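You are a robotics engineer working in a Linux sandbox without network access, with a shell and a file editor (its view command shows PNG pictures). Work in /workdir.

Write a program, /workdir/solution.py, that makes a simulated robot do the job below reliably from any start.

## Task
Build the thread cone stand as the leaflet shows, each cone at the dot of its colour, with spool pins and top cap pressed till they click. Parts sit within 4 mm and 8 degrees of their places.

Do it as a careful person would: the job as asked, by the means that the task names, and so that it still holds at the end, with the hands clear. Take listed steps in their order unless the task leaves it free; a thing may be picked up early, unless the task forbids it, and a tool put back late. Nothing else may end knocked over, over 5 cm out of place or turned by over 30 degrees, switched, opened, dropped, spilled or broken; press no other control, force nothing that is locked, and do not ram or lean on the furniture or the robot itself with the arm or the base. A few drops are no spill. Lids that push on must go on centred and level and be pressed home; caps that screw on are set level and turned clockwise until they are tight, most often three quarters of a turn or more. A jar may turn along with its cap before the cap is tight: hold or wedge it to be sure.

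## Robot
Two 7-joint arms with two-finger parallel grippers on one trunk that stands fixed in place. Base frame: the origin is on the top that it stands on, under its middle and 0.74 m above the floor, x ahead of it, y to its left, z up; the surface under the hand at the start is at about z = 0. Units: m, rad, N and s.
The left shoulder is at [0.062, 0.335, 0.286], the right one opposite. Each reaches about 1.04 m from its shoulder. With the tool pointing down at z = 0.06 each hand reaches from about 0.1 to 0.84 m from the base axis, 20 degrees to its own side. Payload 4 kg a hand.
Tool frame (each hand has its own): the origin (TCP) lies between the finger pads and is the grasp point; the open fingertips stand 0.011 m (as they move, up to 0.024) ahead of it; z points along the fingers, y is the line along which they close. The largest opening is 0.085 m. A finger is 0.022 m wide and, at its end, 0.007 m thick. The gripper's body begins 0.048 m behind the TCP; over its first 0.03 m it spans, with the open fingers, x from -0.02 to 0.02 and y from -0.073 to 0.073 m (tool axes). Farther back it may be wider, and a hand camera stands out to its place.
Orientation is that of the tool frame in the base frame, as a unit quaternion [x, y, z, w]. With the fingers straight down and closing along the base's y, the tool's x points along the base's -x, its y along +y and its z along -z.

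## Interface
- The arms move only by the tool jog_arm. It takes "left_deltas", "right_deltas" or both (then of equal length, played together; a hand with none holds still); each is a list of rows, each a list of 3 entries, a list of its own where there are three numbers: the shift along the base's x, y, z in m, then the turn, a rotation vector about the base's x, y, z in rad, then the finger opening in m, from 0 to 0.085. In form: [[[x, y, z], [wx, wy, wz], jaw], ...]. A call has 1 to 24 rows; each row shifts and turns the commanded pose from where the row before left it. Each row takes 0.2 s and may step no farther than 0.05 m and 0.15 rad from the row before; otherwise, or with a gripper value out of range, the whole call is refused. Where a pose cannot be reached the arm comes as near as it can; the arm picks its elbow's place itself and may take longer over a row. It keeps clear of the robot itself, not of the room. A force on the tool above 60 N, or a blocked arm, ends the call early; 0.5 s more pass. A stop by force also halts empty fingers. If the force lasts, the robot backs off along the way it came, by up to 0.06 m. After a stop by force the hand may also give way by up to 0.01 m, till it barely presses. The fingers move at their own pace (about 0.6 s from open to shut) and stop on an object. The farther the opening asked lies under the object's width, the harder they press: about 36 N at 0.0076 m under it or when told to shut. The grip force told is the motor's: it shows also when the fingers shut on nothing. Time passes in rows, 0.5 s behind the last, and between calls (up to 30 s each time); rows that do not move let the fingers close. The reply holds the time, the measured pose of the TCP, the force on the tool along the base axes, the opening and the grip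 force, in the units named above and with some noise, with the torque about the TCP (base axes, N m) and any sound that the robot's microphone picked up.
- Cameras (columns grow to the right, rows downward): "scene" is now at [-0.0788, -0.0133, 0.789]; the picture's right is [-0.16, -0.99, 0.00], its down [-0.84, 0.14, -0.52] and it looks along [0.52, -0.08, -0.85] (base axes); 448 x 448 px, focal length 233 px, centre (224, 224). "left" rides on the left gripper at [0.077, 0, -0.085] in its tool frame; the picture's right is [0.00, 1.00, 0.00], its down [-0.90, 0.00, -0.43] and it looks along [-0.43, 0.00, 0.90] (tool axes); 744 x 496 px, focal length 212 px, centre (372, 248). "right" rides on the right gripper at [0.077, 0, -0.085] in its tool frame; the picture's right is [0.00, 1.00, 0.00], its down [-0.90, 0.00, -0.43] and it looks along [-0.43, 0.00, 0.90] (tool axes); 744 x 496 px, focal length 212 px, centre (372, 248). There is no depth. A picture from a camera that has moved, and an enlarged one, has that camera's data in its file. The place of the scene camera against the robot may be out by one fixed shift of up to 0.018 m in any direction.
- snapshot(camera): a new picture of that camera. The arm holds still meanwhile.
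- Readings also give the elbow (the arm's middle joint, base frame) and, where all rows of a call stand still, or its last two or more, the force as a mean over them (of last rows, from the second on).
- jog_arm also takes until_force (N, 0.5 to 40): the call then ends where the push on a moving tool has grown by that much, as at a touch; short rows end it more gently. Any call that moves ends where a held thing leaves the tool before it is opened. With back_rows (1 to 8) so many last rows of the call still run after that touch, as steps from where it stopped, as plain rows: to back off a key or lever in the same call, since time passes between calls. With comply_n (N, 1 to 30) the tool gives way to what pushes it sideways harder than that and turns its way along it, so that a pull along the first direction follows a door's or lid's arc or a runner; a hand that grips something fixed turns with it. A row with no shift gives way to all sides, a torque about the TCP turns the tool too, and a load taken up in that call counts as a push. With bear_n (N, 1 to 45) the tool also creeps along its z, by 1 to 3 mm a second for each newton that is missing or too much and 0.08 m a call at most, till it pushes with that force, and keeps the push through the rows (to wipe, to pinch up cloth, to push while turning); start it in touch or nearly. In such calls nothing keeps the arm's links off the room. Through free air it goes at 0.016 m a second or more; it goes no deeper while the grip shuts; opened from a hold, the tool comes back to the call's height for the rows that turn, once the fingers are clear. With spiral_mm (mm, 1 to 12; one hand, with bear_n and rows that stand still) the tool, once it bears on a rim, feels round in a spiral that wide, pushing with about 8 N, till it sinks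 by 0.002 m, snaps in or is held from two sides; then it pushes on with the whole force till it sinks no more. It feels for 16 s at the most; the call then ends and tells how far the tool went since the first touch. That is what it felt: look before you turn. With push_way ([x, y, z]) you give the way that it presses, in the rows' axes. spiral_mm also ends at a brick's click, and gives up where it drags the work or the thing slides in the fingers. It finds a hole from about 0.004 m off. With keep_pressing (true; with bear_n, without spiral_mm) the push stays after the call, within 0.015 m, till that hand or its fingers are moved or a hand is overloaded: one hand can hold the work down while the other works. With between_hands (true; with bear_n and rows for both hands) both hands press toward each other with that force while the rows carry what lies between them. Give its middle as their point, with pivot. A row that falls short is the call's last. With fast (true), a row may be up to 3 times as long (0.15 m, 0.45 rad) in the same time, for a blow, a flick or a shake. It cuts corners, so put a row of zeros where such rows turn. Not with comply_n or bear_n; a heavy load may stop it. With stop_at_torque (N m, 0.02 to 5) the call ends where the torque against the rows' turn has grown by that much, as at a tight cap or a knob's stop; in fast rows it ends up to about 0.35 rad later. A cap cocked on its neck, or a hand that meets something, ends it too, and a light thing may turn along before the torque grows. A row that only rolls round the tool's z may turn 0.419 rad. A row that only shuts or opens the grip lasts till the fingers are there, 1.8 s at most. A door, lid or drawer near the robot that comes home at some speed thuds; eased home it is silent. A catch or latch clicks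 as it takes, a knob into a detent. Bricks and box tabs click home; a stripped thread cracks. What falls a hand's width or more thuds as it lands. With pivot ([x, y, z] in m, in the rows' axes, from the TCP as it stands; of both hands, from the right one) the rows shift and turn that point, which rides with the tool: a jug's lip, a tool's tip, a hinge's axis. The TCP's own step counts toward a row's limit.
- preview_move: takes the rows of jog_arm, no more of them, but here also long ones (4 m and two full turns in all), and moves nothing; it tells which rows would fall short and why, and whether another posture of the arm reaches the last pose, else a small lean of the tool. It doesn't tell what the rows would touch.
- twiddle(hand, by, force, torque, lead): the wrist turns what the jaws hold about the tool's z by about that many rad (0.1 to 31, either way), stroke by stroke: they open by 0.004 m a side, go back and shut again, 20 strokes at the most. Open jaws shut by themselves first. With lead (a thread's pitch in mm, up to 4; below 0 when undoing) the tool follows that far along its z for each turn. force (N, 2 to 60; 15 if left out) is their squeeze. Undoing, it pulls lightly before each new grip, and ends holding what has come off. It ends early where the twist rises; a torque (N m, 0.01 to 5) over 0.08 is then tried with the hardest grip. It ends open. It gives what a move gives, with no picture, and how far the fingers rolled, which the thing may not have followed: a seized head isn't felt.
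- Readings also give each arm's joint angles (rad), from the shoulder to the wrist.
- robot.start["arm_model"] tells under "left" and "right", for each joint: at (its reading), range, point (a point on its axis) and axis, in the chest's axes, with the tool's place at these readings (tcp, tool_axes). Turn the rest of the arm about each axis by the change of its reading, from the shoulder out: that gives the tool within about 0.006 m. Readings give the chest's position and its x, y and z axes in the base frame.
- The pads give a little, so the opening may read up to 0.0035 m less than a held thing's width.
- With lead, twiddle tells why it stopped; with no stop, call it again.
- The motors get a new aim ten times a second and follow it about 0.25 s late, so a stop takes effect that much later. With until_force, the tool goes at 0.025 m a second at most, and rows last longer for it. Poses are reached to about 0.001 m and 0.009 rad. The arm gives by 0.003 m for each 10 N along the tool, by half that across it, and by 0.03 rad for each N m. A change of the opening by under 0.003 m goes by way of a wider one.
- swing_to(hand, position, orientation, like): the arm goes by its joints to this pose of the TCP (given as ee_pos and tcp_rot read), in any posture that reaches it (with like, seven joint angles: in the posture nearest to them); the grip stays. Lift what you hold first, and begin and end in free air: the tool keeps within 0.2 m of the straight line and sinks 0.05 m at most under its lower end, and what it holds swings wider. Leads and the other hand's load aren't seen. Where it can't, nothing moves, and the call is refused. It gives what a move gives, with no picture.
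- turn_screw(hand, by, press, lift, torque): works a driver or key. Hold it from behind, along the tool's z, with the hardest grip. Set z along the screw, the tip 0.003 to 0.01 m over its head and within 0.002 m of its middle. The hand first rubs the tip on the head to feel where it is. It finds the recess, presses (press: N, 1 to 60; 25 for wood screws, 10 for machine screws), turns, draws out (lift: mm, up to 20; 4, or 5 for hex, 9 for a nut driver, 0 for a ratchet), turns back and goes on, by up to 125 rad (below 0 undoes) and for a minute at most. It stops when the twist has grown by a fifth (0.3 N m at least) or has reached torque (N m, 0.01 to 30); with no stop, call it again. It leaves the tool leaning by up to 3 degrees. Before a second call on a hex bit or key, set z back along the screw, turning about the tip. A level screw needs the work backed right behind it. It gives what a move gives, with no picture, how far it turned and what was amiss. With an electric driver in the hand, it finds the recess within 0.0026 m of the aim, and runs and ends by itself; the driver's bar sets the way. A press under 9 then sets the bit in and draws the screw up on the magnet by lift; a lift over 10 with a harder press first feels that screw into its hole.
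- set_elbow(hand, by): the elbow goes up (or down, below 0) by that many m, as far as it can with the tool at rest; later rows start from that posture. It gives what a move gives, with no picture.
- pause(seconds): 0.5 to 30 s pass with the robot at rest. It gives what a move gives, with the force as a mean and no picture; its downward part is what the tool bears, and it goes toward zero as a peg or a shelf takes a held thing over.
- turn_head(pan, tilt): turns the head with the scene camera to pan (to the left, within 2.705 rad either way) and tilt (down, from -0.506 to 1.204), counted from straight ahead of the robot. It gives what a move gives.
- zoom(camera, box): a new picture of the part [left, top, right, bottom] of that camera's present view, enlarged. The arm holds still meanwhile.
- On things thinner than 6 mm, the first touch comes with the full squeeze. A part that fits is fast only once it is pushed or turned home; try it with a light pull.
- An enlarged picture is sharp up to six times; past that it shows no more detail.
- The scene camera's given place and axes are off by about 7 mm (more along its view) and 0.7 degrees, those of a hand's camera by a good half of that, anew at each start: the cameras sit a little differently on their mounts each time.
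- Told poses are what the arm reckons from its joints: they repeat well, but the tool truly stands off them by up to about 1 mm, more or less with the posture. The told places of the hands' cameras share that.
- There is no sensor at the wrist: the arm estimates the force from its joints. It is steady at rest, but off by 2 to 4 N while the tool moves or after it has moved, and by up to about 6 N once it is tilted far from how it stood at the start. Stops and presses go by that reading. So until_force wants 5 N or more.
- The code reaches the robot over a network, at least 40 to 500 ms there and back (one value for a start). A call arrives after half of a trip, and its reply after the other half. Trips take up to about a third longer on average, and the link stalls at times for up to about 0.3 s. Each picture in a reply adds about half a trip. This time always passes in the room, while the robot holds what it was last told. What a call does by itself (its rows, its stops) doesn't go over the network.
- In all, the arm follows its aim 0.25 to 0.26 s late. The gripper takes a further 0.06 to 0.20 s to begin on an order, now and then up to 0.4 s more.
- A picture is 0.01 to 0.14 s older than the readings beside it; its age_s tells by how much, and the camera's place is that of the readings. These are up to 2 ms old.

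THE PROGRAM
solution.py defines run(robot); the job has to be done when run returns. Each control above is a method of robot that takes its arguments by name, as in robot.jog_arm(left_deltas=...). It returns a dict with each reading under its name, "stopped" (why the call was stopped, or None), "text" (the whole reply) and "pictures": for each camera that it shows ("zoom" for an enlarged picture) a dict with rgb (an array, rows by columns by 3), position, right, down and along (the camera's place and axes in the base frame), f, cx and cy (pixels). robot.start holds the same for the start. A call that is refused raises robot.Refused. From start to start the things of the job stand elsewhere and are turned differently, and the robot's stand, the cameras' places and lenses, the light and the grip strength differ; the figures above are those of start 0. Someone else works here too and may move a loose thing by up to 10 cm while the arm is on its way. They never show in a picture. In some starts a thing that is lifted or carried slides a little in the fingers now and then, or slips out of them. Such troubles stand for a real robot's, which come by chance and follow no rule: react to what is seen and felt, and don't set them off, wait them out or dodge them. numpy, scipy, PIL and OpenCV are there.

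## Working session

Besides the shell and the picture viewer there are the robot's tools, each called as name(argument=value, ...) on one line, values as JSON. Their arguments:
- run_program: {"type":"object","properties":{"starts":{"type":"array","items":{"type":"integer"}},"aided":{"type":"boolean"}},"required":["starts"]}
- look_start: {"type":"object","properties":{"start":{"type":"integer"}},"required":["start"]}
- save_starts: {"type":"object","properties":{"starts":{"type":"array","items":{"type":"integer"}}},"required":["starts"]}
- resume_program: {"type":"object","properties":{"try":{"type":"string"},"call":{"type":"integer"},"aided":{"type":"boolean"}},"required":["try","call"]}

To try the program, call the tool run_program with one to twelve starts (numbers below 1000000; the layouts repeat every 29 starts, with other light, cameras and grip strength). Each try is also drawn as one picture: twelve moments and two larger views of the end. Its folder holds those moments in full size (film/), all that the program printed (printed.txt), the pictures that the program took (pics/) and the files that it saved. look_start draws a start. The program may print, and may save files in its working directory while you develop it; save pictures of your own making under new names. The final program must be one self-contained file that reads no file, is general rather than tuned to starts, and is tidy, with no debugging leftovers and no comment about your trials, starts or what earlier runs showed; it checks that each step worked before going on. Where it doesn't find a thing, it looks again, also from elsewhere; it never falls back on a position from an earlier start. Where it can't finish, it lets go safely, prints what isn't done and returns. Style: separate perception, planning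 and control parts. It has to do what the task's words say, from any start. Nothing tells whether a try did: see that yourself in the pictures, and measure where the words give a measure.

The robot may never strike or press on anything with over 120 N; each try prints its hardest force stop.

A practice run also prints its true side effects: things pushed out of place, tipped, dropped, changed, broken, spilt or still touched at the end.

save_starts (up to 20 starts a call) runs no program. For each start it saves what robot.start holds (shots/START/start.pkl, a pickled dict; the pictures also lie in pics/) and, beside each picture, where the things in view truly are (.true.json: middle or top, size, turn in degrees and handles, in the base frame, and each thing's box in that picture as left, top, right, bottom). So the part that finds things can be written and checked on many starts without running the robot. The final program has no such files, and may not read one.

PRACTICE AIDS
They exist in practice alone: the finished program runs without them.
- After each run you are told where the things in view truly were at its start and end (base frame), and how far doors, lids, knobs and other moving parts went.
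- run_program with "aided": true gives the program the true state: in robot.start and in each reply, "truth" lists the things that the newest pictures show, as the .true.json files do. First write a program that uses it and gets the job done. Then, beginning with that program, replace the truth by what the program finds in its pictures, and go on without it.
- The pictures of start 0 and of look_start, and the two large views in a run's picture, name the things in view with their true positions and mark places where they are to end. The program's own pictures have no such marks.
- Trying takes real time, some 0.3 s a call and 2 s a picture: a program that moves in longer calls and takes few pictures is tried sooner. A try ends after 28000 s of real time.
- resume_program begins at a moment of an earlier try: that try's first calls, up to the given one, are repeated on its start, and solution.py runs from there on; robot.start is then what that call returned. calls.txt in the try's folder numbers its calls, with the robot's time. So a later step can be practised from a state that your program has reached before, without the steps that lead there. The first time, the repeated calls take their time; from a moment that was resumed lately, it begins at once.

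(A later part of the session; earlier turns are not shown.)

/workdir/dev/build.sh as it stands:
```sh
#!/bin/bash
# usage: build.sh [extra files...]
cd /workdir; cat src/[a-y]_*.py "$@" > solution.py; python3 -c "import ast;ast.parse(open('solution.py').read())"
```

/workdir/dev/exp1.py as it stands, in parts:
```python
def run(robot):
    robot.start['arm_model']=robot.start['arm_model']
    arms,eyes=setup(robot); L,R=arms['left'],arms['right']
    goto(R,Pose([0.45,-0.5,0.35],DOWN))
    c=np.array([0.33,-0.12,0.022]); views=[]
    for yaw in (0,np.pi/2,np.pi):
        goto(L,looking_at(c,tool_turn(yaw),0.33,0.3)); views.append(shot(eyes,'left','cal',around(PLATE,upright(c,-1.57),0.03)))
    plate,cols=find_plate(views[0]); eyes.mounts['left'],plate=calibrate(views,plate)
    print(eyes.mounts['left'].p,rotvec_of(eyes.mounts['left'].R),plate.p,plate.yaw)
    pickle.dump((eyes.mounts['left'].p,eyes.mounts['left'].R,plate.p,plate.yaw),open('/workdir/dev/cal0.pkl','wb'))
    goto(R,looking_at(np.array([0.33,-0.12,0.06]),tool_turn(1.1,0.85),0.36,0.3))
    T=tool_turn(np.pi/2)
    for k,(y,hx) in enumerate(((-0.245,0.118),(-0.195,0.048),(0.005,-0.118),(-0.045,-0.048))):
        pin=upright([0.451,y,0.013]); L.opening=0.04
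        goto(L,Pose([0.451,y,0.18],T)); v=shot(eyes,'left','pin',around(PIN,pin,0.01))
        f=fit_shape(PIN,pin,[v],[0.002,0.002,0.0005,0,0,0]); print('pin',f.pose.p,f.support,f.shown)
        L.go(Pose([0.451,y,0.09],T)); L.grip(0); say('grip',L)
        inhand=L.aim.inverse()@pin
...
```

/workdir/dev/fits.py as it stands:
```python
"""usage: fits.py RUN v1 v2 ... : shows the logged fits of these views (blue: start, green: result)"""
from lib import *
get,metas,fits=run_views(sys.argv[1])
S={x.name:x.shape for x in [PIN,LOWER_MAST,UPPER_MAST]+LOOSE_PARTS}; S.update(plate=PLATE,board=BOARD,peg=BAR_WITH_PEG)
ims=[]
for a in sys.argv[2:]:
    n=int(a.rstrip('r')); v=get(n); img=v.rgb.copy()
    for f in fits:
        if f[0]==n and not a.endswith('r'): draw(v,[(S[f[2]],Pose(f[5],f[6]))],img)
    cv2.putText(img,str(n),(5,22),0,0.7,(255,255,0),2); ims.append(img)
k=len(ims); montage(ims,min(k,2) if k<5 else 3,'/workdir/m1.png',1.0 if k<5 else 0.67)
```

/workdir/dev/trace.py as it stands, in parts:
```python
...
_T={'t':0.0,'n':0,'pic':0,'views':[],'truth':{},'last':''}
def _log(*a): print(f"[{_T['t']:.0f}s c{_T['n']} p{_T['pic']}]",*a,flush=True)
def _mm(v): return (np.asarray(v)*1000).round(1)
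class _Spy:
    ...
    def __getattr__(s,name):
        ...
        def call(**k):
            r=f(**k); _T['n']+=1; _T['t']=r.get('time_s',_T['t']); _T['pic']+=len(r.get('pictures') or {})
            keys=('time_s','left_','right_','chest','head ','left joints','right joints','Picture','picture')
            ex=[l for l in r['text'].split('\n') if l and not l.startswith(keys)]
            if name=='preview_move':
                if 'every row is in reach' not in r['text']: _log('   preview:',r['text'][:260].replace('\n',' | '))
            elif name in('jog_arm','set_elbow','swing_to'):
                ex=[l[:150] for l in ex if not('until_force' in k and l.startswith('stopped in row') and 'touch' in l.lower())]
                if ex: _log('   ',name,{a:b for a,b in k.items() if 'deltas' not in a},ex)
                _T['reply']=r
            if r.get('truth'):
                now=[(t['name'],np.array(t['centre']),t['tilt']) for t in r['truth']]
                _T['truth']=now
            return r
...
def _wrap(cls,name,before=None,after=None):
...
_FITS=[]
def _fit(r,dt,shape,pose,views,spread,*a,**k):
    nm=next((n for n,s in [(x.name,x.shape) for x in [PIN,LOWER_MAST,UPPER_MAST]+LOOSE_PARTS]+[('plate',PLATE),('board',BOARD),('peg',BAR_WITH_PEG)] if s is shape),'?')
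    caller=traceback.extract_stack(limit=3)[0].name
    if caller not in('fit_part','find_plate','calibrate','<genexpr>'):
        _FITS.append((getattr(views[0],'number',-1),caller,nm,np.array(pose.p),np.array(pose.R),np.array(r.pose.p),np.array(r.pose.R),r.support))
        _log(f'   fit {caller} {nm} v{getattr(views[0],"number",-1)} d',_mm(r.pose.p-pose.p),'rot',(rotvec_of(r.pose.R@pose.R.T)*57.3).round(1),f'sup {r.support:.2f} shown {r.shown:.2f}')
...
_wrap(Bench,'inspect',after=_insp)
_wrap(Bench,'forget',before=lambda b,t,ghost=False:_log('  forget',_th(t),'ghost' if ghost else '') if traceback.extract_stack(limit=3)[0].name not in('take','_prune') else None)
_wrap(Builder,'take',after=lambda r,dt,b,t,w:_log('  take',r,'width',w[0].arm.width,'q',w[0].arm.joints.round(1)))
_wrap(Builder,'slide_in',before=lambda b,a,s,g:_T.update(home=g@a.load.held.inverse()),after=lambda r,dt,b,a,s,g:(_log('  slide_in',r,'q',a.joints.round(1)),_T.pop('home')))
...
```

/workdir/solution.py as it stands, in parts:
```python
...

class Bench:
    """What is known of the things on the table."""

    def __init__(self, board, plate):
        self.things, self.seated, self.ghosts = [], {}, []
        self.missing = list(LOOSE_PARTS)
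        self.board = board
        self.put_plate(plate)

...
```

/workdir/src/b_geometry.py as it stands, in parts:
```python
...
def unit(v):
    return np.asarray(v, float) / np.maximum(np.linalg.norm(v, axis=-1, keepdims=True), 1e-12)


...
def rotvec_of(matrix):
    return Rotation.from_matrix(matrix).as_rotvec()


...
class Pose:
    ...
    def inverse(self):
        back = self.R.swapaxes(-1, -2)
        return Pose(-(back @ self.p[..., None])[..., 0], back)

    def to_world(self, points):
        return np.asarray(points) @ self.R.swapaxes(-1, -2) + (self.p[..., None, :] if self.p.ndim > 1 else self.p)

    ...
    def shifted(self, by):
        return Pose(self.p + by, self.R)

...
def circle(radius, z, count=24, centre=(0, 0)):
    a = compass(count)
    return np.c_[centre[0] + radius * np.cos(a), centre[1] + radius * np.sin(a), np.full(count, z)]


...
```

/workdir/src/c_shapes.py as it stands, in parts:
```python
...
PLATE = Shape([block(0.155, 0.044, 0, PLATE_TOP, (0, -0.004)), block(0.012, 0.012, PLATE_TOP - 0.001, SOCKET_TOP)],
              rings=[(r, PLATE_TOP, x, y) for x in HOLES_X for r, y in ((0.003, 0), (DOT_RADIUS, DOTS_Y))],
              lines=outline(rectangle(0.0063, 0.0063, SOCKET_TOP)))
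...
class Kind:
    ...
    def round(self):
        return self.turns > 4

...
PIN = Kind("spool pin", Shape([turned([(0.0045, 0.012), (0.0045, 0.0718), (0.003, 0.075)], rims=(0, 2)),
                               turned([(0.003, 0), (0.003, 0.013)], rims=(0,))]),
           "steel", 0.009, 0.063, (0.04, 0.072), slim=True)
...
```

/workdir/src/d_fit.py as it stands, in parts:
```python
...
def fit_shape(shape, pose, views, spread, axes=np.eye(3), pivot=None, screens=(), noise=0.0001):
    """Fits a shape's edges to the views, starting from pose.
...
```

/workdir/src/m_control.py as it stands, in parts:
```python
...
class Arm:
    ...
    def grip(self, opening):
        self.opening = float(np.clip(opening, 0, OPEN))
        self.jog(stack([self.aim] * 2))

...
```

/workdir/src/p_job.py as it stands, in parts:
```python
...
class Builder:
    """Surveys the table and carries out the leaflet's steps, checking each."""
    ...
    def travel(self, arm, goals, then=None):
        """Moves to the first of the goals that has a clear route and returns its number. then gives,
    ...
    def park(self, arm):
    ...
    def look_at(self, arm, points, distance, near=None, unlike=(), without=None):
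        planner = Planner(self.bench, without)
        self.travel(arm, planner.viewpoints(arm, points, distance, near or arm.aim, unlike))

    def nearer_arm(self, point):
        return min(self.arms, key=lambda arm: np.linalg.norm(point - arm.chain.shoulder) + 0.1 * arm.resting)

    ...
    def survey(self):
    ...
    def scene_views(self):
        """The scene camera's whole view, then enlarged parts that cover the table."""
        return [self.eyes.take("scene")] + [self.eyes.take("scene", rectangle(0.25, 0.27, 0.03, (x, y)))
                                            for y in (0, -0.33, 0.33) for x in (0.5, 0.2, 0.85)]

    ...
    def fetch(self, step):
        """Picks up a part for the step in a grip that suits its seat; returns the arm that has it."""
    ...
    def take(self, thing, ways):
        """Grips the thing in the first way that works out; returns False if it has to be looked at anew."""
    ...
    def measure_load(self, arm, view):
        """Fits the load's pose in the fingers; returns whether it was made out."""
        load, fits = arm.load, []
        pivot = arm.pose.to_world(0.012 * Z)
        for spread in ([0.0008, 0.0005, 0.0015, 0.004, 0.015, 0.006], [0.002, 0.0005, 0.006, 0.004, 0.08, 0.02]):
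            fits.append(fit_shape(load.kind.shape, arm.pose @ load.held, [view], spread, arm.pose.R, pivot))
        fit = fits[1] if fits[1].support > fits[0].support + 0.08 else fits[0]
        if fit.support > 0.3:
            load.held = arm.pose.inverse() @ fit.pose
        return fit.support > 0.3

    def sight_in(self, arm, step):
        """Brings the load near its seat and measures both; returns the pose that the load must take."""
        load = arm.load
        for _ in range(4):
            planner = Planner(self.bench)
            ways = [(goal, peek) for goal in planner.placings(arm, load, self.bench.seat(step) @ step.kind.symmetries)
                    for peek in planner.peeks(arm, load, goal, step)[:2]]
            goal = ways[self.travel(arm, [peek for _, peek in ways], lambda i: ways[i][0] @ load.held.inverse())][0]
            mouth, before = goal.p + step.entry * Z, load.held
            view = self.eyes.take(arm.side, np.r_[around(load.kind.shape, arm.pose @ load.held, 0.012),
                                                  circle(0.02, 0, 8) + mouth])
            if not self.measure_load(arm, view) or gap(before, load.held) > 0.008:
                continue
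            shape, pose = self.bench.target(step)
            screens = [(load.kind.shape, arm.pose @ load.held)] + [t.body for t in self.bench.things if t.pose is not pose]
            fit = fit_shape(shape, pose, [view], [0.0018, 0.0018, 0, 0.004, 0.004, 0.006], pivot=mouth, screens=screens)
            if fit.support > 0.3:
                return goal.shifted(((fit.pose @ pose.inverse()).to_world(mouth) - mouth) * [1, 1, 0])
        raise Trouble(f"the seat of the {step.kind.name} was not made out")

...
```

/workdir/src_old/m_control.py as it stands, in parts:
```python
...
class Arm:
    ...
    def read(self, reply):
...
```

View /workdir/m1.png

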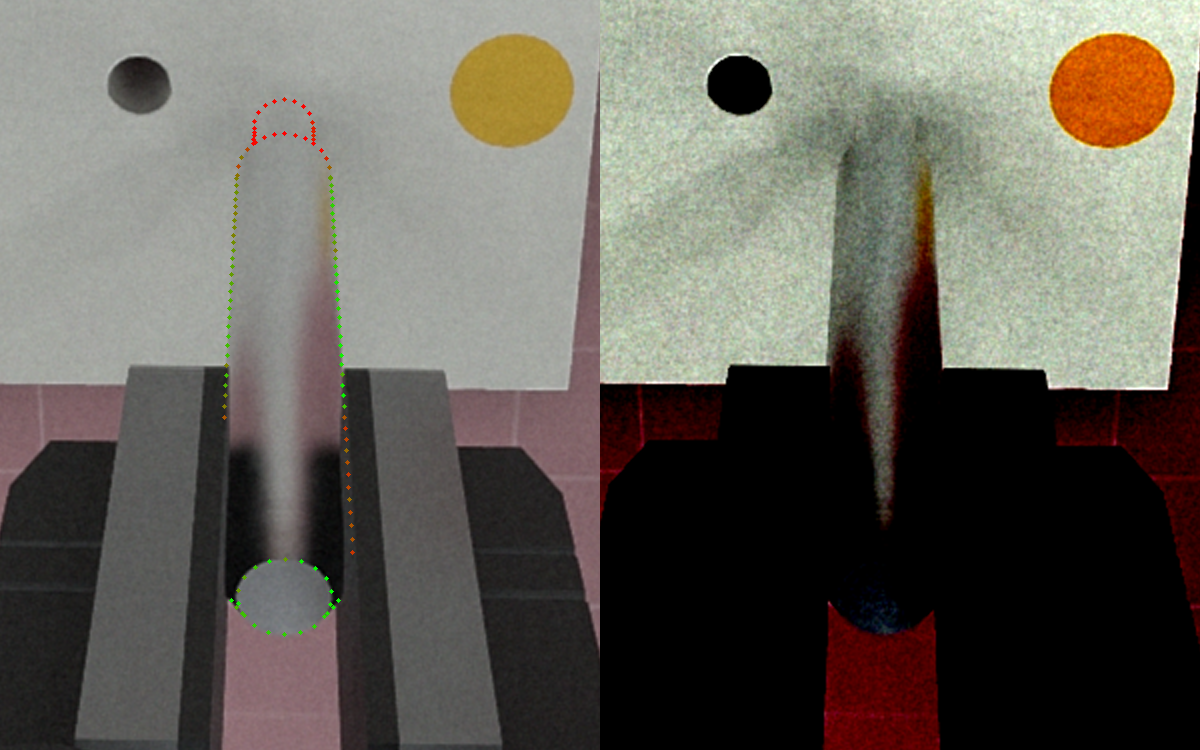

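```bash
cd /workdir && cat > dev/ed.py <<'EOF'
def sub(path,a,b,cnt=1):
    path='/workdir/'+path; s=open(path).read(); assert a in s,(path,a); open(path,'w').write(s.replace(a,b,cnt))
def between(path,a,b,new):
    """replaces from the start of a up to the start of b"""
    path='/workdir/'+path; s=open(path).read(); i=s.index(a); j=s.index(b,i+1) if b else len(s); open(path,'w').write(s[:i]+new+s[j:])
EOF
cd dev && python3 - <<'EOF'
from ed import *
between('src/p_job.py','        load, fits = arm.load, []','    def sight_in','''        fit = fit_held(view, arm.load.kind, arm.pose @ arm.load.held, arm.pose)
        if fit.support > 0.3:
            arm.load.held = arm.pose.inverse() @ fit.pose
        return fit.support > 0.3

''')
sub('src/g_bench.py','class Bench:','''def fit_held(view, kind, pose, tool):
    """Fits a part between the fingers, which may have slid down in them from the pose it had."""
    spread = [0.0003, 0.0004, 0.0015, 0.003, 0.003, 0] if kind is PIN else [0.0008, 0.0005, 0.0015, 0.004, 0.012, 0.006]
    pivot, closing = tool.to_world(0.012 * Z), tool.R[:, 1]
    down = -unit(Z - closing * closing[2])
    fits = [fit_shape(kind.shape, pose.shifted(slide * down), [view], spread, tool.R, pivot)
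            for slide in np.arange(0, 0.026, 0.002)]
    if kind is not PIN:
        fits.append(fit_shape(kind.shape, pose, [view], [0.002, 0.0005, 0.004, 0.004, 0.08, 0.02], tool.R, pivot))
    best = max(fits, key=lambda fit: fit.support)
    return best if best.support > fits[0].support + 0.04 else fits[0]


class Bench:''')
sub('dev/trace.py',"'calibrate','<genexpr>')","'calibrate','<genexpr>','<listcomp>','fit_held')")
sub('dev/trace.py',"_wrap(Builder,'take',","""def _true(P,kind):
    c=P.to_world(kind.shape.middle)
    L=[t for t in _T['truth'] if kind.name.split()[-1] in t[0]]
    if not L: return None
    t=min(L,key=lambda t:np.linalg.norm(t[1]-c))
    return (t[1]-c,t[2]) if np.linalg.norm(t[1]-c)<0.03 else None
def _held(r,dt,view,kind,pose,tool):
    _FITS.append((view.number,'held',kind.name,np.array(pose.p),np.array(pose.R),np.array(r.pose.p),np.array(r.pose.R),r.support))
    t=_true(r.pose,kind)
    _log(f'   held v{view.number} d',_mm((r.pose.p-pose.p)@tool.R),'rot',(rotvec_of(r.pose.R@pose.R.T)@tool.R*57.3).round(1),f'sup {r.support:.2f}',*(('TRUE-est',_mm(t[0]@tool.R),'tilt',t[1],'vs',np.degrees(r.pose.tilt).round(1)) if t else ()))
_wrap(globals(),'fit_held',after=_held)
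_wrap(Builder,'take',""")
sub('dev/trace.py',"def _log(*a): print(","def _log(*a): print(")
sub('dev/trace.py',"if traceback.extract_stack(limit=3)[0].name not in('take','_prune') else None","if not {f.name for f in traceback.extract_stack(limit=4)}&{'take','_prune'} else None")
EOF
cd .. && ./dev/build.sh dev/trace.py
```

```text
(no output)
```

run_program(starts=[1], aided=true)

```text
start 1: the program ran to its end; ended at 632 s after 373 calls; force stops 0; side effects: none; picture: runs/013_start1/film.png
truly, at the start (base frame, m): cone holder middle [0.231, 0.337, 0.023], turned -74.0 degrees; yellow thread cone middle [0.471, -0.147, 0.062], turned 96.0 degrees; cone holder middle [0.492, 0.416, 0.023], turned -61.0 degrees; red thread cone middle [0.405, -0.289, 0.059], turned 25.0 degrees; cone holder middle [0.133, 0.135, 0.017], turned 98.0 degrees; green thread cone middle [0.344, 0.406, 0.062], turned 63.0 degrees; cone holder middle [0.155, -0.208, 0.021], turned -93.0 degrees; blue thread cone middle [0.5, 0.281, 0.062], turned 171.0 degrees; lower mast middle [0.451, 0.105, 0.059], turned -90.0 degrees; mast joiner middle [0.438, 0.312, 0.03], turned -96.0 degrees; upper mast middle [0.451, 0.055, 0.058], turned -90.0 degrees; thread guide bar middle [0.216, 0.08, 0.011], turned -88.0 degrees; spool pin middle [0.451, 0.205, 0.051], turned -90.0 degrees; spool pin middle [0.451, 0.155, 0.051], turned -90.0 degrees; spool pin middle [0.451, 0.005, 0.051], turned -90.0 degrees; spool pin middle [0.451, -0.045, 0.051], turned -90.0 degrees
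truly, at the end (base frame, m): yellow thread cone middle [0.332, 0.199, 0.08], turned 109.0 degrees; red thread cone middle [0.331, 0.129, 0.08], turned 85.0 degrees; green thread cone middle [0.332, 0.031, 0.08], turned -27.0 degrees; blue thread cone middle [0.333, -0.039, 0.08], turned 96.0 degrees; mast joiner middle [0.332, 0.08, 0.131], turned -179.0 degrees; upper mast middle [0.332, 0.08, 0.184], turned -89.0 degrees; thread guide bar middle [0.332, 0.08, 0.223], turned -89.0 degrees; top cap middle [0.332, 0.08, 0.238], turned 166.0 degrees
spected v87 guide bar(0.216,0.081,0.011 T0 r0.70) cpu 0.5
[565s c331 p88]   choose guide bar(0.216,0.081,0.011 T0 r0.70) insp left cost 1.5 pitch 12 tooltilt 12 held [ 1.  -0.  27.9]  cpu 0.1
[570s c334 p89]    fit refit guide bar v88 d [ 0.  -0.1  0.1] rot [-0.  -0.  -0.1] sup 0.85 shown 0.97
[578s c338 p89]   take True width 0.022 q [1.1 0.5 0.  2.1 0.1 0.7 0.3]
[582s c341 p90]    held v89 d [-0.6  0.2  1.4] rot [-0.  -0.1 -0.2] sup 0.81 TRUE-est [ 0.9  0.1 -0.9] tilt 0 vs 0.4
[582s c341 p90]    fit sight_in upper mast v89 d [ 0.1 -0.8  0. ] rot [ 0.1 -0.   0.1] sup 0.68 shown 0.81
[587s c343 p90]     jog_arm {'until_force': 6} ["stopped in row 11 (left hand): the force on the tool changed by as much as was asked; the commanded pose now lies on the row's line, as far along as t"]
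[587s c343 p90]    feel 6 True [ 0.2 -0.3 -0.7] F [1.2, -0.3, 2.4]
[587s c343 p90]   slide_in True q [0.9 0.3 0.1 1.7 0.1 1.3 0.7]
[589s c346 p91]    fit install guide bar v90 d [0.  0.3 0.2] rot [0.1 0.  0. ] sup 0.85 shown 0.96
[589s c346 p91] == STEP top cap 0
[589s c346 p91]   choose top cap(0.230,-0.152,0.015 T0 r0.81)  left cost 0.4 pitch 0 tooltilt 0 held [-0.  -0.  30.7]  cpu 0.4
[589s c346 p91]   look left [ 0.23  -0.152  0.018]
[593s c350 p93]   inspected v92 top cap(0.229,-0.152,0.013 T0 r0.77) cpu 0.2
[593s c350 p93]   choose top cap(0.229,-0.152,0.013 T0 r0.77) insp left cost 0.4 pitch 0 tooltilt 0 held [-0.  -0.  30.7]  cpu 0.3
[597s c353 p94]    fit refit top cap v93 d [ 0.   0.7 -0.2] rot [ 0.1 -0.  -0. ] sup 0.76 shown 0.71
[605s c357 p94]   take True width 0.022 q [ 1.2  0.8 -0.   1.6  0.   0.8  0.3]
[610s c360 p95]    held v94 d [ 0.1 -0.  -0. ] rot [ 0.1  4.2 -0.2] sup 0.73
[612s c363 p96]    held v95 d [-0.1 -0.  -0.3] rot [ 0.1  0.3 -0. ] sup 0.73
[612s c363 p96]    fit sight_in peg v95 d [-0.3  0.2  0. ] rot [-0.   0.1  0.2] sup 0.65 shown 0.22
[616s c365 p96]     jog_arm {'until_force': 6} ["stopped in row 8 (left hand): the force on the tool changed by as much as was asked; the commanded pose now lies on the row's line, as far along as th"]
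[616s c365 p96]    feel 6 True [ 0.  -0.9  0. ] F [0.9, 0.2, 3.2]
[620s c366 p96]     jog_arm {'until_force': 24} ['heard: snap']
[620s c366 p96]    feel 24 False [ 1.5 -0.4 -7.5] F [0.5, 0.4, 17.9]
[620s c366 p96]   slide_in True q [ 0.9  0.3  0.2  1.7 -0.   1.2  0.3]
[625s c370 p97]    fit install top cap v96 d [ 0.5  0.6 -0.5] rot [ 0.   0.1 -0. ] sup 0.81 shown 0.75
The stand is built.
[631s c373 p97] end, cpu 66
```

```bash
cd /workdir; sed -i "s/ex=\[l\[:150\] for l in ex if not('until_force' in k and l.startswith('stopped in row') and 'touch' in l.lower())\]/ex=[l[:150] for l in ex if not('until_force' in k and 'as much as was asked' in l)]/" dev/trace.py; grep -v "as much as was\|forget\|  look\|choose.*[^p] left cost\|choose.*[^p] right cost" runs/013_start1/printed.txt | cut -c1-170 | sed 's/ c[0-9]* p[0-9]*\]/]/' | head -150
```

```text
[21s]    fit find_board board v0 d [-2.7  2.   8.8] rot [0.2 1.1 0.1] sup 0.67 shown 0.93
[21s]    fit find_stand board v0 d [-4.4  0.4  5.1] rot [-1.   0.8 -0.8] sup 0.66 shown 0.43
[39s]     set_elbow {'hand': 'left', 'by': 0.15} ['left hand out of reach, approached as far as the arm can: row 1']
[43s] calibrated left 3 [-1.   0.3  4.9] [ 0.006  -0.0023 -0.0141] plate [0.3307 0.0806 0.006 ] -1.5744
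[43s]    fit survey board v11 d [ 2.5  0.6 -0. ] rot [ 0.   0.  -0.1] sup 0.45 shown 0.77
[43s] survey cpu 14.8 board [0.356  0.0816 0.    ] -1.586 scene [ 0.3 55.6  3.2] ['yellow cone', 'red cone', 'green cone', 'blue cone']
[43s] things: cone holder(0.151,-0.209,0.019 T13 r0.81) cone holder(0.231,0.338,0.023 T0 r0.83) cone holder(0.131,0.136,0.016 T0 r0.76) green cone(0.345,0.410,0.0
[43s] == STEP spool pin -0.118
[43s]   choose spool pin(0.453,0.205,0.050 T0 r1.00) insp left cost 0.1 pitch 0 tooltilt 0 held [-0.  -0.  75.2]  cpu 0.4
[60s]    fit refit spool pin v16 d [-2.5  0.4 -0. ] rot [ 0.  0. -0.] sup 0.62 shown 0.75
[68s]   take True width 0.0087 q [ 0.3  0.5 -0.   1.9  0.   0.7  1. ]
[71s]    held v17 d [-0.4 -0.5 -0.1] rot [ 0.2 -0.2  0. ] sup 0.54 TRUE-est [-0.3 -0.7  0.5] tilt 0 vs 0.3
[71s]    fit sight_in plate v17 d [-1.1 -0.3  0. ] rot [-0.   0.1 -0.1] sup 0.77 shown 0.17
[75s]    feel 6 True [ 0.7 -0.3  4.3] F [0.9, 0.4, 0.5]
[80s]     jog_arm {'until_force': 24} ['heard: snap']
[80s]    feel 24 False [ 0.8 -0.7 -9.1] F [-2.1, 1.6, 18.7]
[80s]   slide_in True q [ 0.3  0.4 -0.1  2.3  0.1  0.4  1. ]
[83s]    fit install spool pin v18 d [ 0.1 -0.1 -1. ] rot [ 0.1  0.3 -0. ] sup 0.63 shown 0.76
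[83s] == STEP spool pin -0.048
[83s]   choose spool pin(0.452,0.155,0.050 T0 r1.00) insp left cost 0.0 pitch 0 tooltilt 0 held [-0.  -0.  75.2]  cpu 0.4
[87s]    fit refit spool pin v19 d [-1.6  0.7  0. ] rot [ 0.  0. -0.] sup 0.70 shown 0.75
[94s]   take True width 0.0087 q [ 0.3  0.5 -0.2  1.8  0.1  0.8  1.1]
[97s]    held v20 d [-0.5 -0.1  0.4] rot [-0.1 -0.2 -0. ] sup 0.59 TRUE-est [ 0.8  0.1 -0.9] tilt 0 vs 0.1
[97s]    fit sight_in plate v20 d [-0.3  0.2  0. ] rot [-0.   0.  -0.1] sup 0.81 shown 0.22
[101s]    feel 6 True [0.2 0.1 3.9] F [1.1, -0.4, 0.9]
[106s]     jog_arm {'until_force': 24} ['heard: snap']
[106s]    feel 24 False [ 0.9 -1.  -9.7] F [-2.1, 0.4, 17.2]
[106s]   slide_in True q [ 0.5  0.5 -0.2  2.2  0.2  0.5  0.8]
[109s]    fit install spool pin v21 d [ 0.3 -0.9 -1.3] rot [0.2 0.3 0. ] sup 0.65 shown 0.75
[109s] == STEP spool pin 0.048
[109s]   choose spool pin(0.450,0.005,0.050 T0 r1.00) insp left cost 0.0 pitch 0 tooltilt 0 held [-0.  -0.  75.2]  cpu 0.4
[113s]    fit refit spool pin v22 d [0.8 0.5 0. ] rot [ 0.  -0.1 -0. ] sup 0.73 shown 0.75
[120s]   take True width 0.0087 q [ 0.6  0.7 -0.2  1.6  0.2  0.9  0.8]
[124s]    held v23 d [ 0.  -0.   0.9] rot [ 0. -0. -0.] sup 0.51 TRUE-est [-0.1 -0.5 -0.2] tilt 0 vs 0.3
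[124s]    fit sight_in plate v23 d [ 0.4 -0.2 -0.2] rot [-0.2  0.1 -0.1] sup 0.75 shown 0.23
[128s]    feel 6 True [-0.  -0.4  3.6] F [1.4, -1.3, 0.3]
[132s]     jog_arm {'until_force': 24} ['heard: snap']
[132s]    feel 24 False [ 0.4 -1.9 -8.1] F [-1.3, -0.6, 17.9]
[132s]   slide_in True q [ 0.7  0.6 -0.2  2.   0.2  0.6  0.6]
[135s]    fit install spool pin v24 d [ 0.2 -0.8 -1.2] rot [0.4 0.2 0. ] sup 0.53 shown 0.75
[135s] == STEP spool pin 0.118
[135s]   choose spool pin(0.449,-0.045,0.050 T0 r1.00) insp left cost 0.0 pitch 0 tooltilt 0 held [-0.  -0.  75.2]  cpu 0.5
[139s]    fit refit spool pin v25 d [ 1.7  0.6 -0.1] rot [ 0.1 -0.1 -0. ] sup 0.77 shown 0.75
[146s]   take True width 0.0087 q [ 0.7  0.7 -0.2  1.4  0.1  1.   0.5]
[150s]    held v26 d [-0.4  0.2  1. ] rot [-0.1 -0.1  0. ] sup 0.68 TRUE-est [ 1. -0. -1.] tilt 0 vs 0.2
[150s]    fit sight_in plate v26 d [ 1.1  0.4 -0. ] rot [-0.  -0.2 -0.1] sup 0.80 shown 0.17
[153s]    feel 6 True [-0.  -0.6 10. ] F [1.1, 0.3, 1.1]
[160s]     jog_arm {'until_force': 24} ['heard: snap']
[160s]    feel 24 False [ 0.5 -2.7 -6.6] F [-1.5, -0.3, 20.7]
[160s]   slide_in True q [ 0.8  0.6 -0.2  1.8  0.1  0.7  0.3]
[163s]    fit install spool pin v27 d [ 0.4 -1.5 -1.5] rot [0.3 0.2 0. ] sup 0.64 shown 0.75
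[163s] == STEP cone holder -0.118
[194s] calibrated right 3 [-0.4  0.2 -4.6] [-0.0011 -0.0067 -0.0011] plate [0.3313 0.0782 0.006 ] -1.5691
[200s]   inspected v35 cone holder(0.231,0.336,0.023 T1 r0.72) cpu 0.2
[200s]   choose cone holder(0.231,0.336,0.023 T1 r0.72) insp right cost 0.9 pitch 0 tooltilt 1 held [-0.  -0.  34.5]  cpu 0.7
[206s]    fit refit cone holder v36 d [ 0.  -0.   0.1] rot [-0.1  0.  -0. ] sup 0.60 shown 0.81
[214s]   take True width 0.038 q [ 1.3  1.1 -0.1  0.7  0.1  1.3  0.7]
[217s]    held v37 d [-1.5 -0.5  0.7] rot [-0.2 -0.5 -0. ] sup 0.66 TRUE-est [ 2.5  0.5 -0.5] tilt 1 vs 0.8
[217s]    fit sight_in spool pin v37 d [0.9 0.7 0. ] rot [-0.  -0.1 -0. ] sup 0.58 shown 0.72
[224s]    feel 6 True [ 0.5 -0.5 -0.7] F [1.9, 0.6, 0.6]
[224s]   slide_in True q [ 1.   0.9 -0.1  1.2  0.1  1.   0.7]
[227s]    fit install cone holder v38 d [0.9 0.6 0. ] rot [ 0.5 -1.1  0. ] sup 0.45 shown 0.77
[227s] == STEP cone holder -0.048
[231s]   inspected v40 cone holder(0.133,0.133,0.017 T0 r0.70) cpu 0.2
[231s]   choose cone holder(0.133,0.133,0.017 T0 r0.70) insp right cost 0.8 pitch 0 tooltilt 0 held [-0.  -0.  34.5]  cpu 0.6
[238s]    fit refit cone holder v41 d [ 0.5  0.2 -0. ] rot [ 0. -0. -0.] sup 0.64 shown 1.00
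[246s]   take True width 0.0383 q [ 1.4  0.7 -0.1  1.7  0.1  0.7  0.1]
[250s]    held v42 d [ 0.   0.2 -0.3] rot [-0.2  0.4  0. ] sup 0.62 TRUE-est [ 1.4 -0.6 -0. ] tilt 1 vs 0.2
[250s]    fit sight_in spool pin v42 d [0.4 0.7 0. ] rot [0.2 0.1 0. ] sup 0.65 shown 0.62
[257s]    feel 6 True [-0.5  0.9 -0. ] F [1.2, -0.7, -0.3]
[257s]   slide_in True q [ 1.1  0.8  0.1  1.5 -0.1  0.9  0.1]
[260s]    fit install cone holder v43 d [-0.7  1.  -0.3] rot [0.4 0.3 0. ] sup 0.48 shown 0.72
[260s] == STEP cone holder 0.048
[273s]   inspected v45 cone holder(0.491,0.417,0.022 T0 r0.76) cpu 0.6
[273s]   choose cone holder(0.491,0.417,0.022 T0 r0.76) insp left cost 0.8 pitch 0 tooltilt 0 held [-0.  -0.  34.5]  cpu 0.7
[281s]    fit refit cone holder v46 d [-0.3 -0.4  0. ] rot [ 0. -0.  0.] sup 0.62 shown 0.89
[288s]   take True width 0.0383 q [-0.   0.6  0.2  1.9 -0.2  0.7  0.7]
[293s]    held v47 d [ 0.1 -0.3 -0.4] rot [-0.5  0.2  0. ] sup 0.61 TRUE-est [ 1.2  0.4 -0.9] tilt 1 vs 0.8
[293s]    fit sight_in spool pin v47 d [-1.2  2.5  0. ] rot [0.3 0.2 0. ] sup 0.52 shown 1.00
[300s]    feel 6 True [0.2 0.9 0. ] F [0.7, -0.1, 1.3]
[300s]   slide_in True q [ 0.7  0.6 -0.1  2.   0.2  0.6  0.6]
[302s]    fit install cone holder v48 d [ 0.6  0.6 -0.5] rot [-0.2 -0.6 -0. ] sup 0.50 shown 0.66
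[302s] == STEP cone holder 0.118
[308s]   inspected v50 cone holder(0.155,-0.207,0.020 T13 r0.78) cpu 0.6
[308s]   choose cone holder(0.155,-0.207,0.020 T13 r0.78) insp left cost 0.9 pitch 0 tooltilt 13 held [-0.  -0.  34.5]  cpu 0.7
[315s]    fit refit cone holder v51 d [-0.6 -0.3  0.1] rot [ 0.  -0.1  0. ] sup 0.68 shown 0.92
[323s]   take True width 0.0389 q [ 1.7  0.8  0.2  1.5  0.1  0.8 -1.6]
[327s]    held v52 d [ 0.1 -0.2 -0.2] rot [ 0.  -0.1  0. ] sup 0.71 TRUE-est [ 0.   0.6 -0. ] tilt 0 vs 0.2
[327s]    fit sight_in spool pin v52 d [-1.5  3.9  0. ] rot [ 1.   0.6 -0. ] sup 0.42 shown 1.00
[333s]    feel 6 True [-0.9  0.4 -0.1] F [-0.4, 0.5, 2.9]
[333s]   slide_in True q [ 1.1  0.7  0.2  1.8 -0.2  0.7 -1.3]
[336s]    fit install cone holder v53 d [-0.1  0.4 -0.1] rot [-0.2 -0.5  0. ] sup 0.52 shown 0.71
[336s] == STEP yellow cone -0.118
[340s]   inspected v55 yellow cone(0.471,-0.146,0.062 T0 r0.52) cpu 0.3
[340s]   choose yellow cone(0.471,-0.146,0.062 T0 r0.52) insp left cost 0.0 pitch 0 tooltilt 0 held [-0.  -0.  92.3]  cpu 0.5
[345s]    fit refit yellow cone v56 d [-1.  -0.3 -0.5] rot [-0.   0.3 -0. ] sup 0.82 shown 1.00
[353s]   take True width 0.0467 q [ 1.   0.9  0.2  1.  -0.2  1.2 -1.3]
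[359s]    held v57 d [-0.8 -0.  14.1] rot [ 0.1 -0.4  0. ] sup 0.80 TRUE-est [-0.6  0.5 -0. ] tilt 0 vs 0.2
[361s]    held v58 d [-0.   0.1  0.4] rot [-0.1  0.  -0. ] sup 0.78 TRUE-est [-0.3  0.7  0.4] tilt 1 vs 0.4
[361s]    fit sight_in spool pin v58 d [0.5 3.7 0. ] rot [ 0.  -0.1  0. ] sup 0.76 shown 0.48
[367s]    feel 6 True [ 0.6 -0.4 -0.1] F [-0.2, 0.0, 2.2]
[367s]   slide_in True q [ 0.8  0.3  0.4  2.2 -0.2  0.6 -1.1]
[370s]    fit install yellow cone v59 d [0.3 0.  0.1] rot [-0.   0.3 -0. ] sup 0.82 shown 1.00
[370s] == STEP red cone -0.048
[377s]   inspected v61 red cone(0.404,-0.288,0.058 T7 r0.74) cpu 0.7
[377s]   choose red cone(0.404,-0.288,0.058 T7 r0.74) insp right cost 0.6 pitch 0 tooltilt 7 held [-0.  -0.  92.3]  cpu 0.6
[393s]    fit refit yellow cone v62 d [ 0.5 -3.7  0.1] rot [-0.3  0.  -0. ] sup 0.78 shown 1.00
[401s]   take True width 0.0473 q [ 0.4  0.4  0.5  2.1 -0.4  0.7  1.7]
[406s]    held v63 d [ 0.8 -1.3  0.2] rot [0.3 0.3 0. ] sup 0.79 TRUE-est [1.7 0.6 0.5] tilt 1 vs 0.3
[406s]    fit sight_in spool pin v63 d [0.6 1.2 0. ] rot [-0.1  0.1 -0. ] sup 0.85 shown 0.46
[413s]    feel 6 True [-0.1  0.3  0.2] F [1.6, -0.3, 0.3]
[413s]   slide_in True q [ 1.1  0.7  0.1  1.5 -0.1  1.   1.4]
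[416s]    fit install yellow cone v64 d [ 0.  -0.2 -0.1] rot [-0.2 -0.2 -0. ] sup 0.78 shown 1.00
[416s] == STEP green cone 0.048
[429s]   inspected v66 green cone(0.344,0.407,0.063 T0 r0.53) cpu 0.6
[429s]   choose green cone(0.344,0.407,0.063 T0 r0.53) insp left cost 0.0 pitch 0 tooltilt 0 held [-0.  -0.  92.3]  cpu 0.5
[433s]    fit refit yellow cone v67 d [-0.5 -1.5 -0.4] rot [-0.4  0.1 -0. ] sup 0.78 shown 1.00
[441s]   take True width 0.0464 q [ 0.5  0.4  1.   2.3 -0.5  0.7 -0.7]
[446s]    held v68 d [-0.8 -0.2 -0.1] rot [-0. -0. -0.] sup 0.79 TRUE-est [ 0.9  0.3 -0.3] tilt 0 vs 0.3
[446s]    fit sight_in spool pin v68 d [-0.6  2.8  0. ] rot [ 0.4 -0.   0. ] sup 0.85 shown 0.47
[453s]    feel 6 True [-0.2 -0.1  0.2] F [0.2, 0.3, 2.1]
[453s]   slide_in True q [ 1.2  0.5  0.5  1.9 -0.4  0.8 -0.5]
[456s]    fit install yellow cone v69 d [-0.6  0.5 -0.1] rot [0.2 0.2 0. ] sup 0.84 shown 1.00
[456s] == STEP blue cone 0.118
[460s]   inspected v71 blue cone(0.500,0.281,0.063 T0 r0.50) cpu 0.4
[460s]   choose blue cone(0.500,0.281,0.063 T0 r0.50) insp left cost 0.0 pitch 0 tooltilt 0 held [-0.  -0.  92.3]  cpu 0.5
[465s]    fit refit yellow cone v72 d [-0.9  0.5 -0.4] rot [0.3 0.3 0. ] sup 0.79 shown 1.00
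[473s]   take True width 0.0467 q [ 0.5  0.6  0.6  1.8 -0.4  0.9  0. ]
[477s]    held v73 d [-0.5 -0.2  0.6] rot [ 0.1  0.4 -0. ] sup 0.73 TRUE-est [ 0.9  0.3 -0.2] tilt 1 vs 0.4
[477s]    fit sight_in spool pin v73 d [-0.8  2.6  0. ] rot [ 0.1  0.1 -0. ] sup 0.71 shown 0.46
[484s]    feel 6 True [-0.1 -0.5  0.1] F [1.3, 0.7, 1.4]
[484s]   slide_in True q [ 1.1  0.6  0.3  1.7 -0.2  0.9  0.3]
[487s]    fit install yellow cone v74 d [-0.1  0.7 -0.4] rot [ 0.5  0.  -0. ] sup 0.79 shown 1.00
[487s] == STEP lower mast 0
[487s]   choose lower mast(0.451,0.105,0.058 T0 r1.00) insp left cost 0.2 pitch 0 tooltilt 0 held [ -0.   -0.  113.9]  cpu 0.3
[491s]    fit refit lower mast v75 d [-1.   1.2 -0.3] rot [ 0.3 -0.   0.4] sup 0.70 shown 0.80
[498s]   take True width 0.0119 q [ 0.9  0.5  0.6  1.7 -0.3  1.  -0.2]
[503s]    held v76 d [-1.1  0.6  3.1] rot [-0.1  1.2 -0.5] sup 0.70 TRUE-est [ 2.6 -0.7 -3.6] tilt 0 vs 0.8
[503s]    fit sight_in plate v76 d [-0.3  2.7  0. ] rot [ 0.  -0.2 -0.4] sup 0.86 shown 0.26
[509s]    feel 6 True [-0.   0.3 -1.1] F [0.3, 1.3, -2.8]
[509s]   slide_in True q [ 0.9  0.4  0.2  2.  -0.1  0.8  0.9]
[511s]    fit install lower mast v77 d [ 0.1 -0.8  0. ] rot [-0.1 -0.   0. ] sup 0.89 shown 0.74
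[511s] == STEP mast joiner 0
[516s]   inspected v79 mast joiner(0.437,0.312,0.029 T0 r0.88) cpu 0.1
[516s]   choose mast joiner(0.437,0.312,0.029 T0 r0.88) insp left cost 0.2 pitch 0 tooltilt 0 held [-0.  -0.  51.1]  cpu 0.2
[520s]    fit refit mast joiner v80 d [-0.6  0.2 -0.6] rot [ 0.1 -0.   0.1] sup 0.81 shown 0.90
[527s]   take True width 0.02 q [ 0.4  0.5  0.5  2.1 -0.4  0.7  0.5]
[532s]    held v81 d [-0.7 -0.1  0. ] rot [ 0.6  0.2 -0.2] sup 0.77 TRUE-est [ 2.2 -0.6 -1.6] tilt 1 vs 0.6
[532s]    fit sight_in lower mast v81 d [-0.1  0.5  0. ] rot [-0.1 -0.1 -0. ] sup 0.87 shown 0.57
[537s]    feel 6 True [ 0.1 -0.2 -1.3] F [0.6, 0.2, 1.9]
```

```bash
cd /workdir && ls runs/013_start1/film; cd dev; python3 fits.py 013 92 93 94 95 96 90
```

```text
00_0s.png
01_30s.png
02_65s.png
03_97s.png
04_128s.png
05_160s.png
06_206s.png
07_258s.png
08_319s.png
09_421s.png
10_524s.png
11_632s.png
```

View /workdir/m1.png

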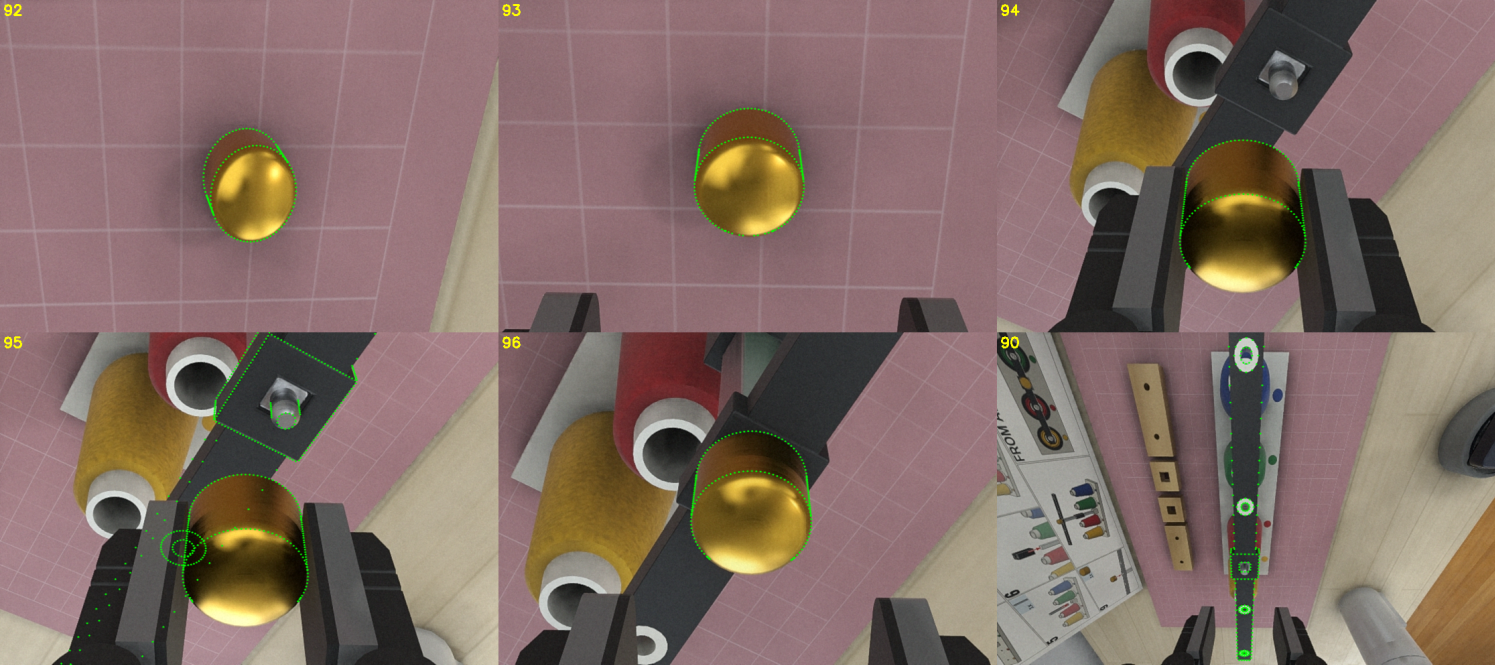

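```bash
cd /workdir && cat > dev/drop_test.py <<'EOF'

def _build(self):
    self.lost_at=None
    self.survey()
    S=self.steps; P=self.bench.plate
    plan=[(S[0],[0.09,-0.08,0]),(S[1],[-0.08,0.0,0]),(S[12],[-0.1,0.075,0]),(S[14],[0.2,0.0,0]),(S[2],[-0.05,-0.23,0]),(S[16],[0.05,0.07,0])]
    spots=[]
    for step,at in plan:
        try:
            arm=self.fetch(step)
            spot=P.to_world(np.array(at,float)); spots.append(spot)
            tool=arm.aim.shifted((spot-arm.aim.p)*[1,1,0]); tool=tool.shifted((0.15-tool.to_world(arm.load.points)[:,2].min())*Z)
            self.travel(arm,[tool]); arm.load=None; arm.grip(0.05); self.robot.pause(seconds=1.5)
            self.eyes.take(arm.side); _log('dropped',step.kind.name,spot,[(t[0],t[1],t[2]) for t in _T['truth'] if t[2]>20])
        except Trouble as t: _log('trouble',t)
    for arm in self.arms: self.park(arm)
    _log('scene from',len(_T['views'])); self.scene_views()
    arm=self.nearer_arm(P.p)
    self.look_at(arm,P.to_world(PLATE.corners),0.33); self.eyes.take(arm.side)
    for name,c,tilt in [t for t in _T['truth'] if t[2]>20 and ('mast' in t[0] or 'pin' in t[0])]:
        try:
            self.look_at(arm,circle(0.05,0,8)+c,0.24); self.eyes.take(arm.side); self.eyes.take(arm.side,circle(0.07,0,8)+c); _log('saw',name,c,tilt,len(_T['views'])-1)
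        except Trouble as t: _log('trouble',t)
Builder.build=_build
EOF
python3 - <<'EOF'
import sys; sys.path.insert(0,'/workdir/dev')
from ed import *
sub('dev/trace.py',"now=[(t['name'],np.array(t['centre']),t['tilt']) for t in r['truth']]","now=[(t['name'],np.array(t['centre']),t['tilt'],t['yaw']) for t in r['truth']]")
sub('dev/drop_test.py',"for name,c,tilt in [","for name,c,tilt,_ in [")
EOF
./dev/build.sh dev/trace.py dev/drop_test.py
```

```text
(no output)
```

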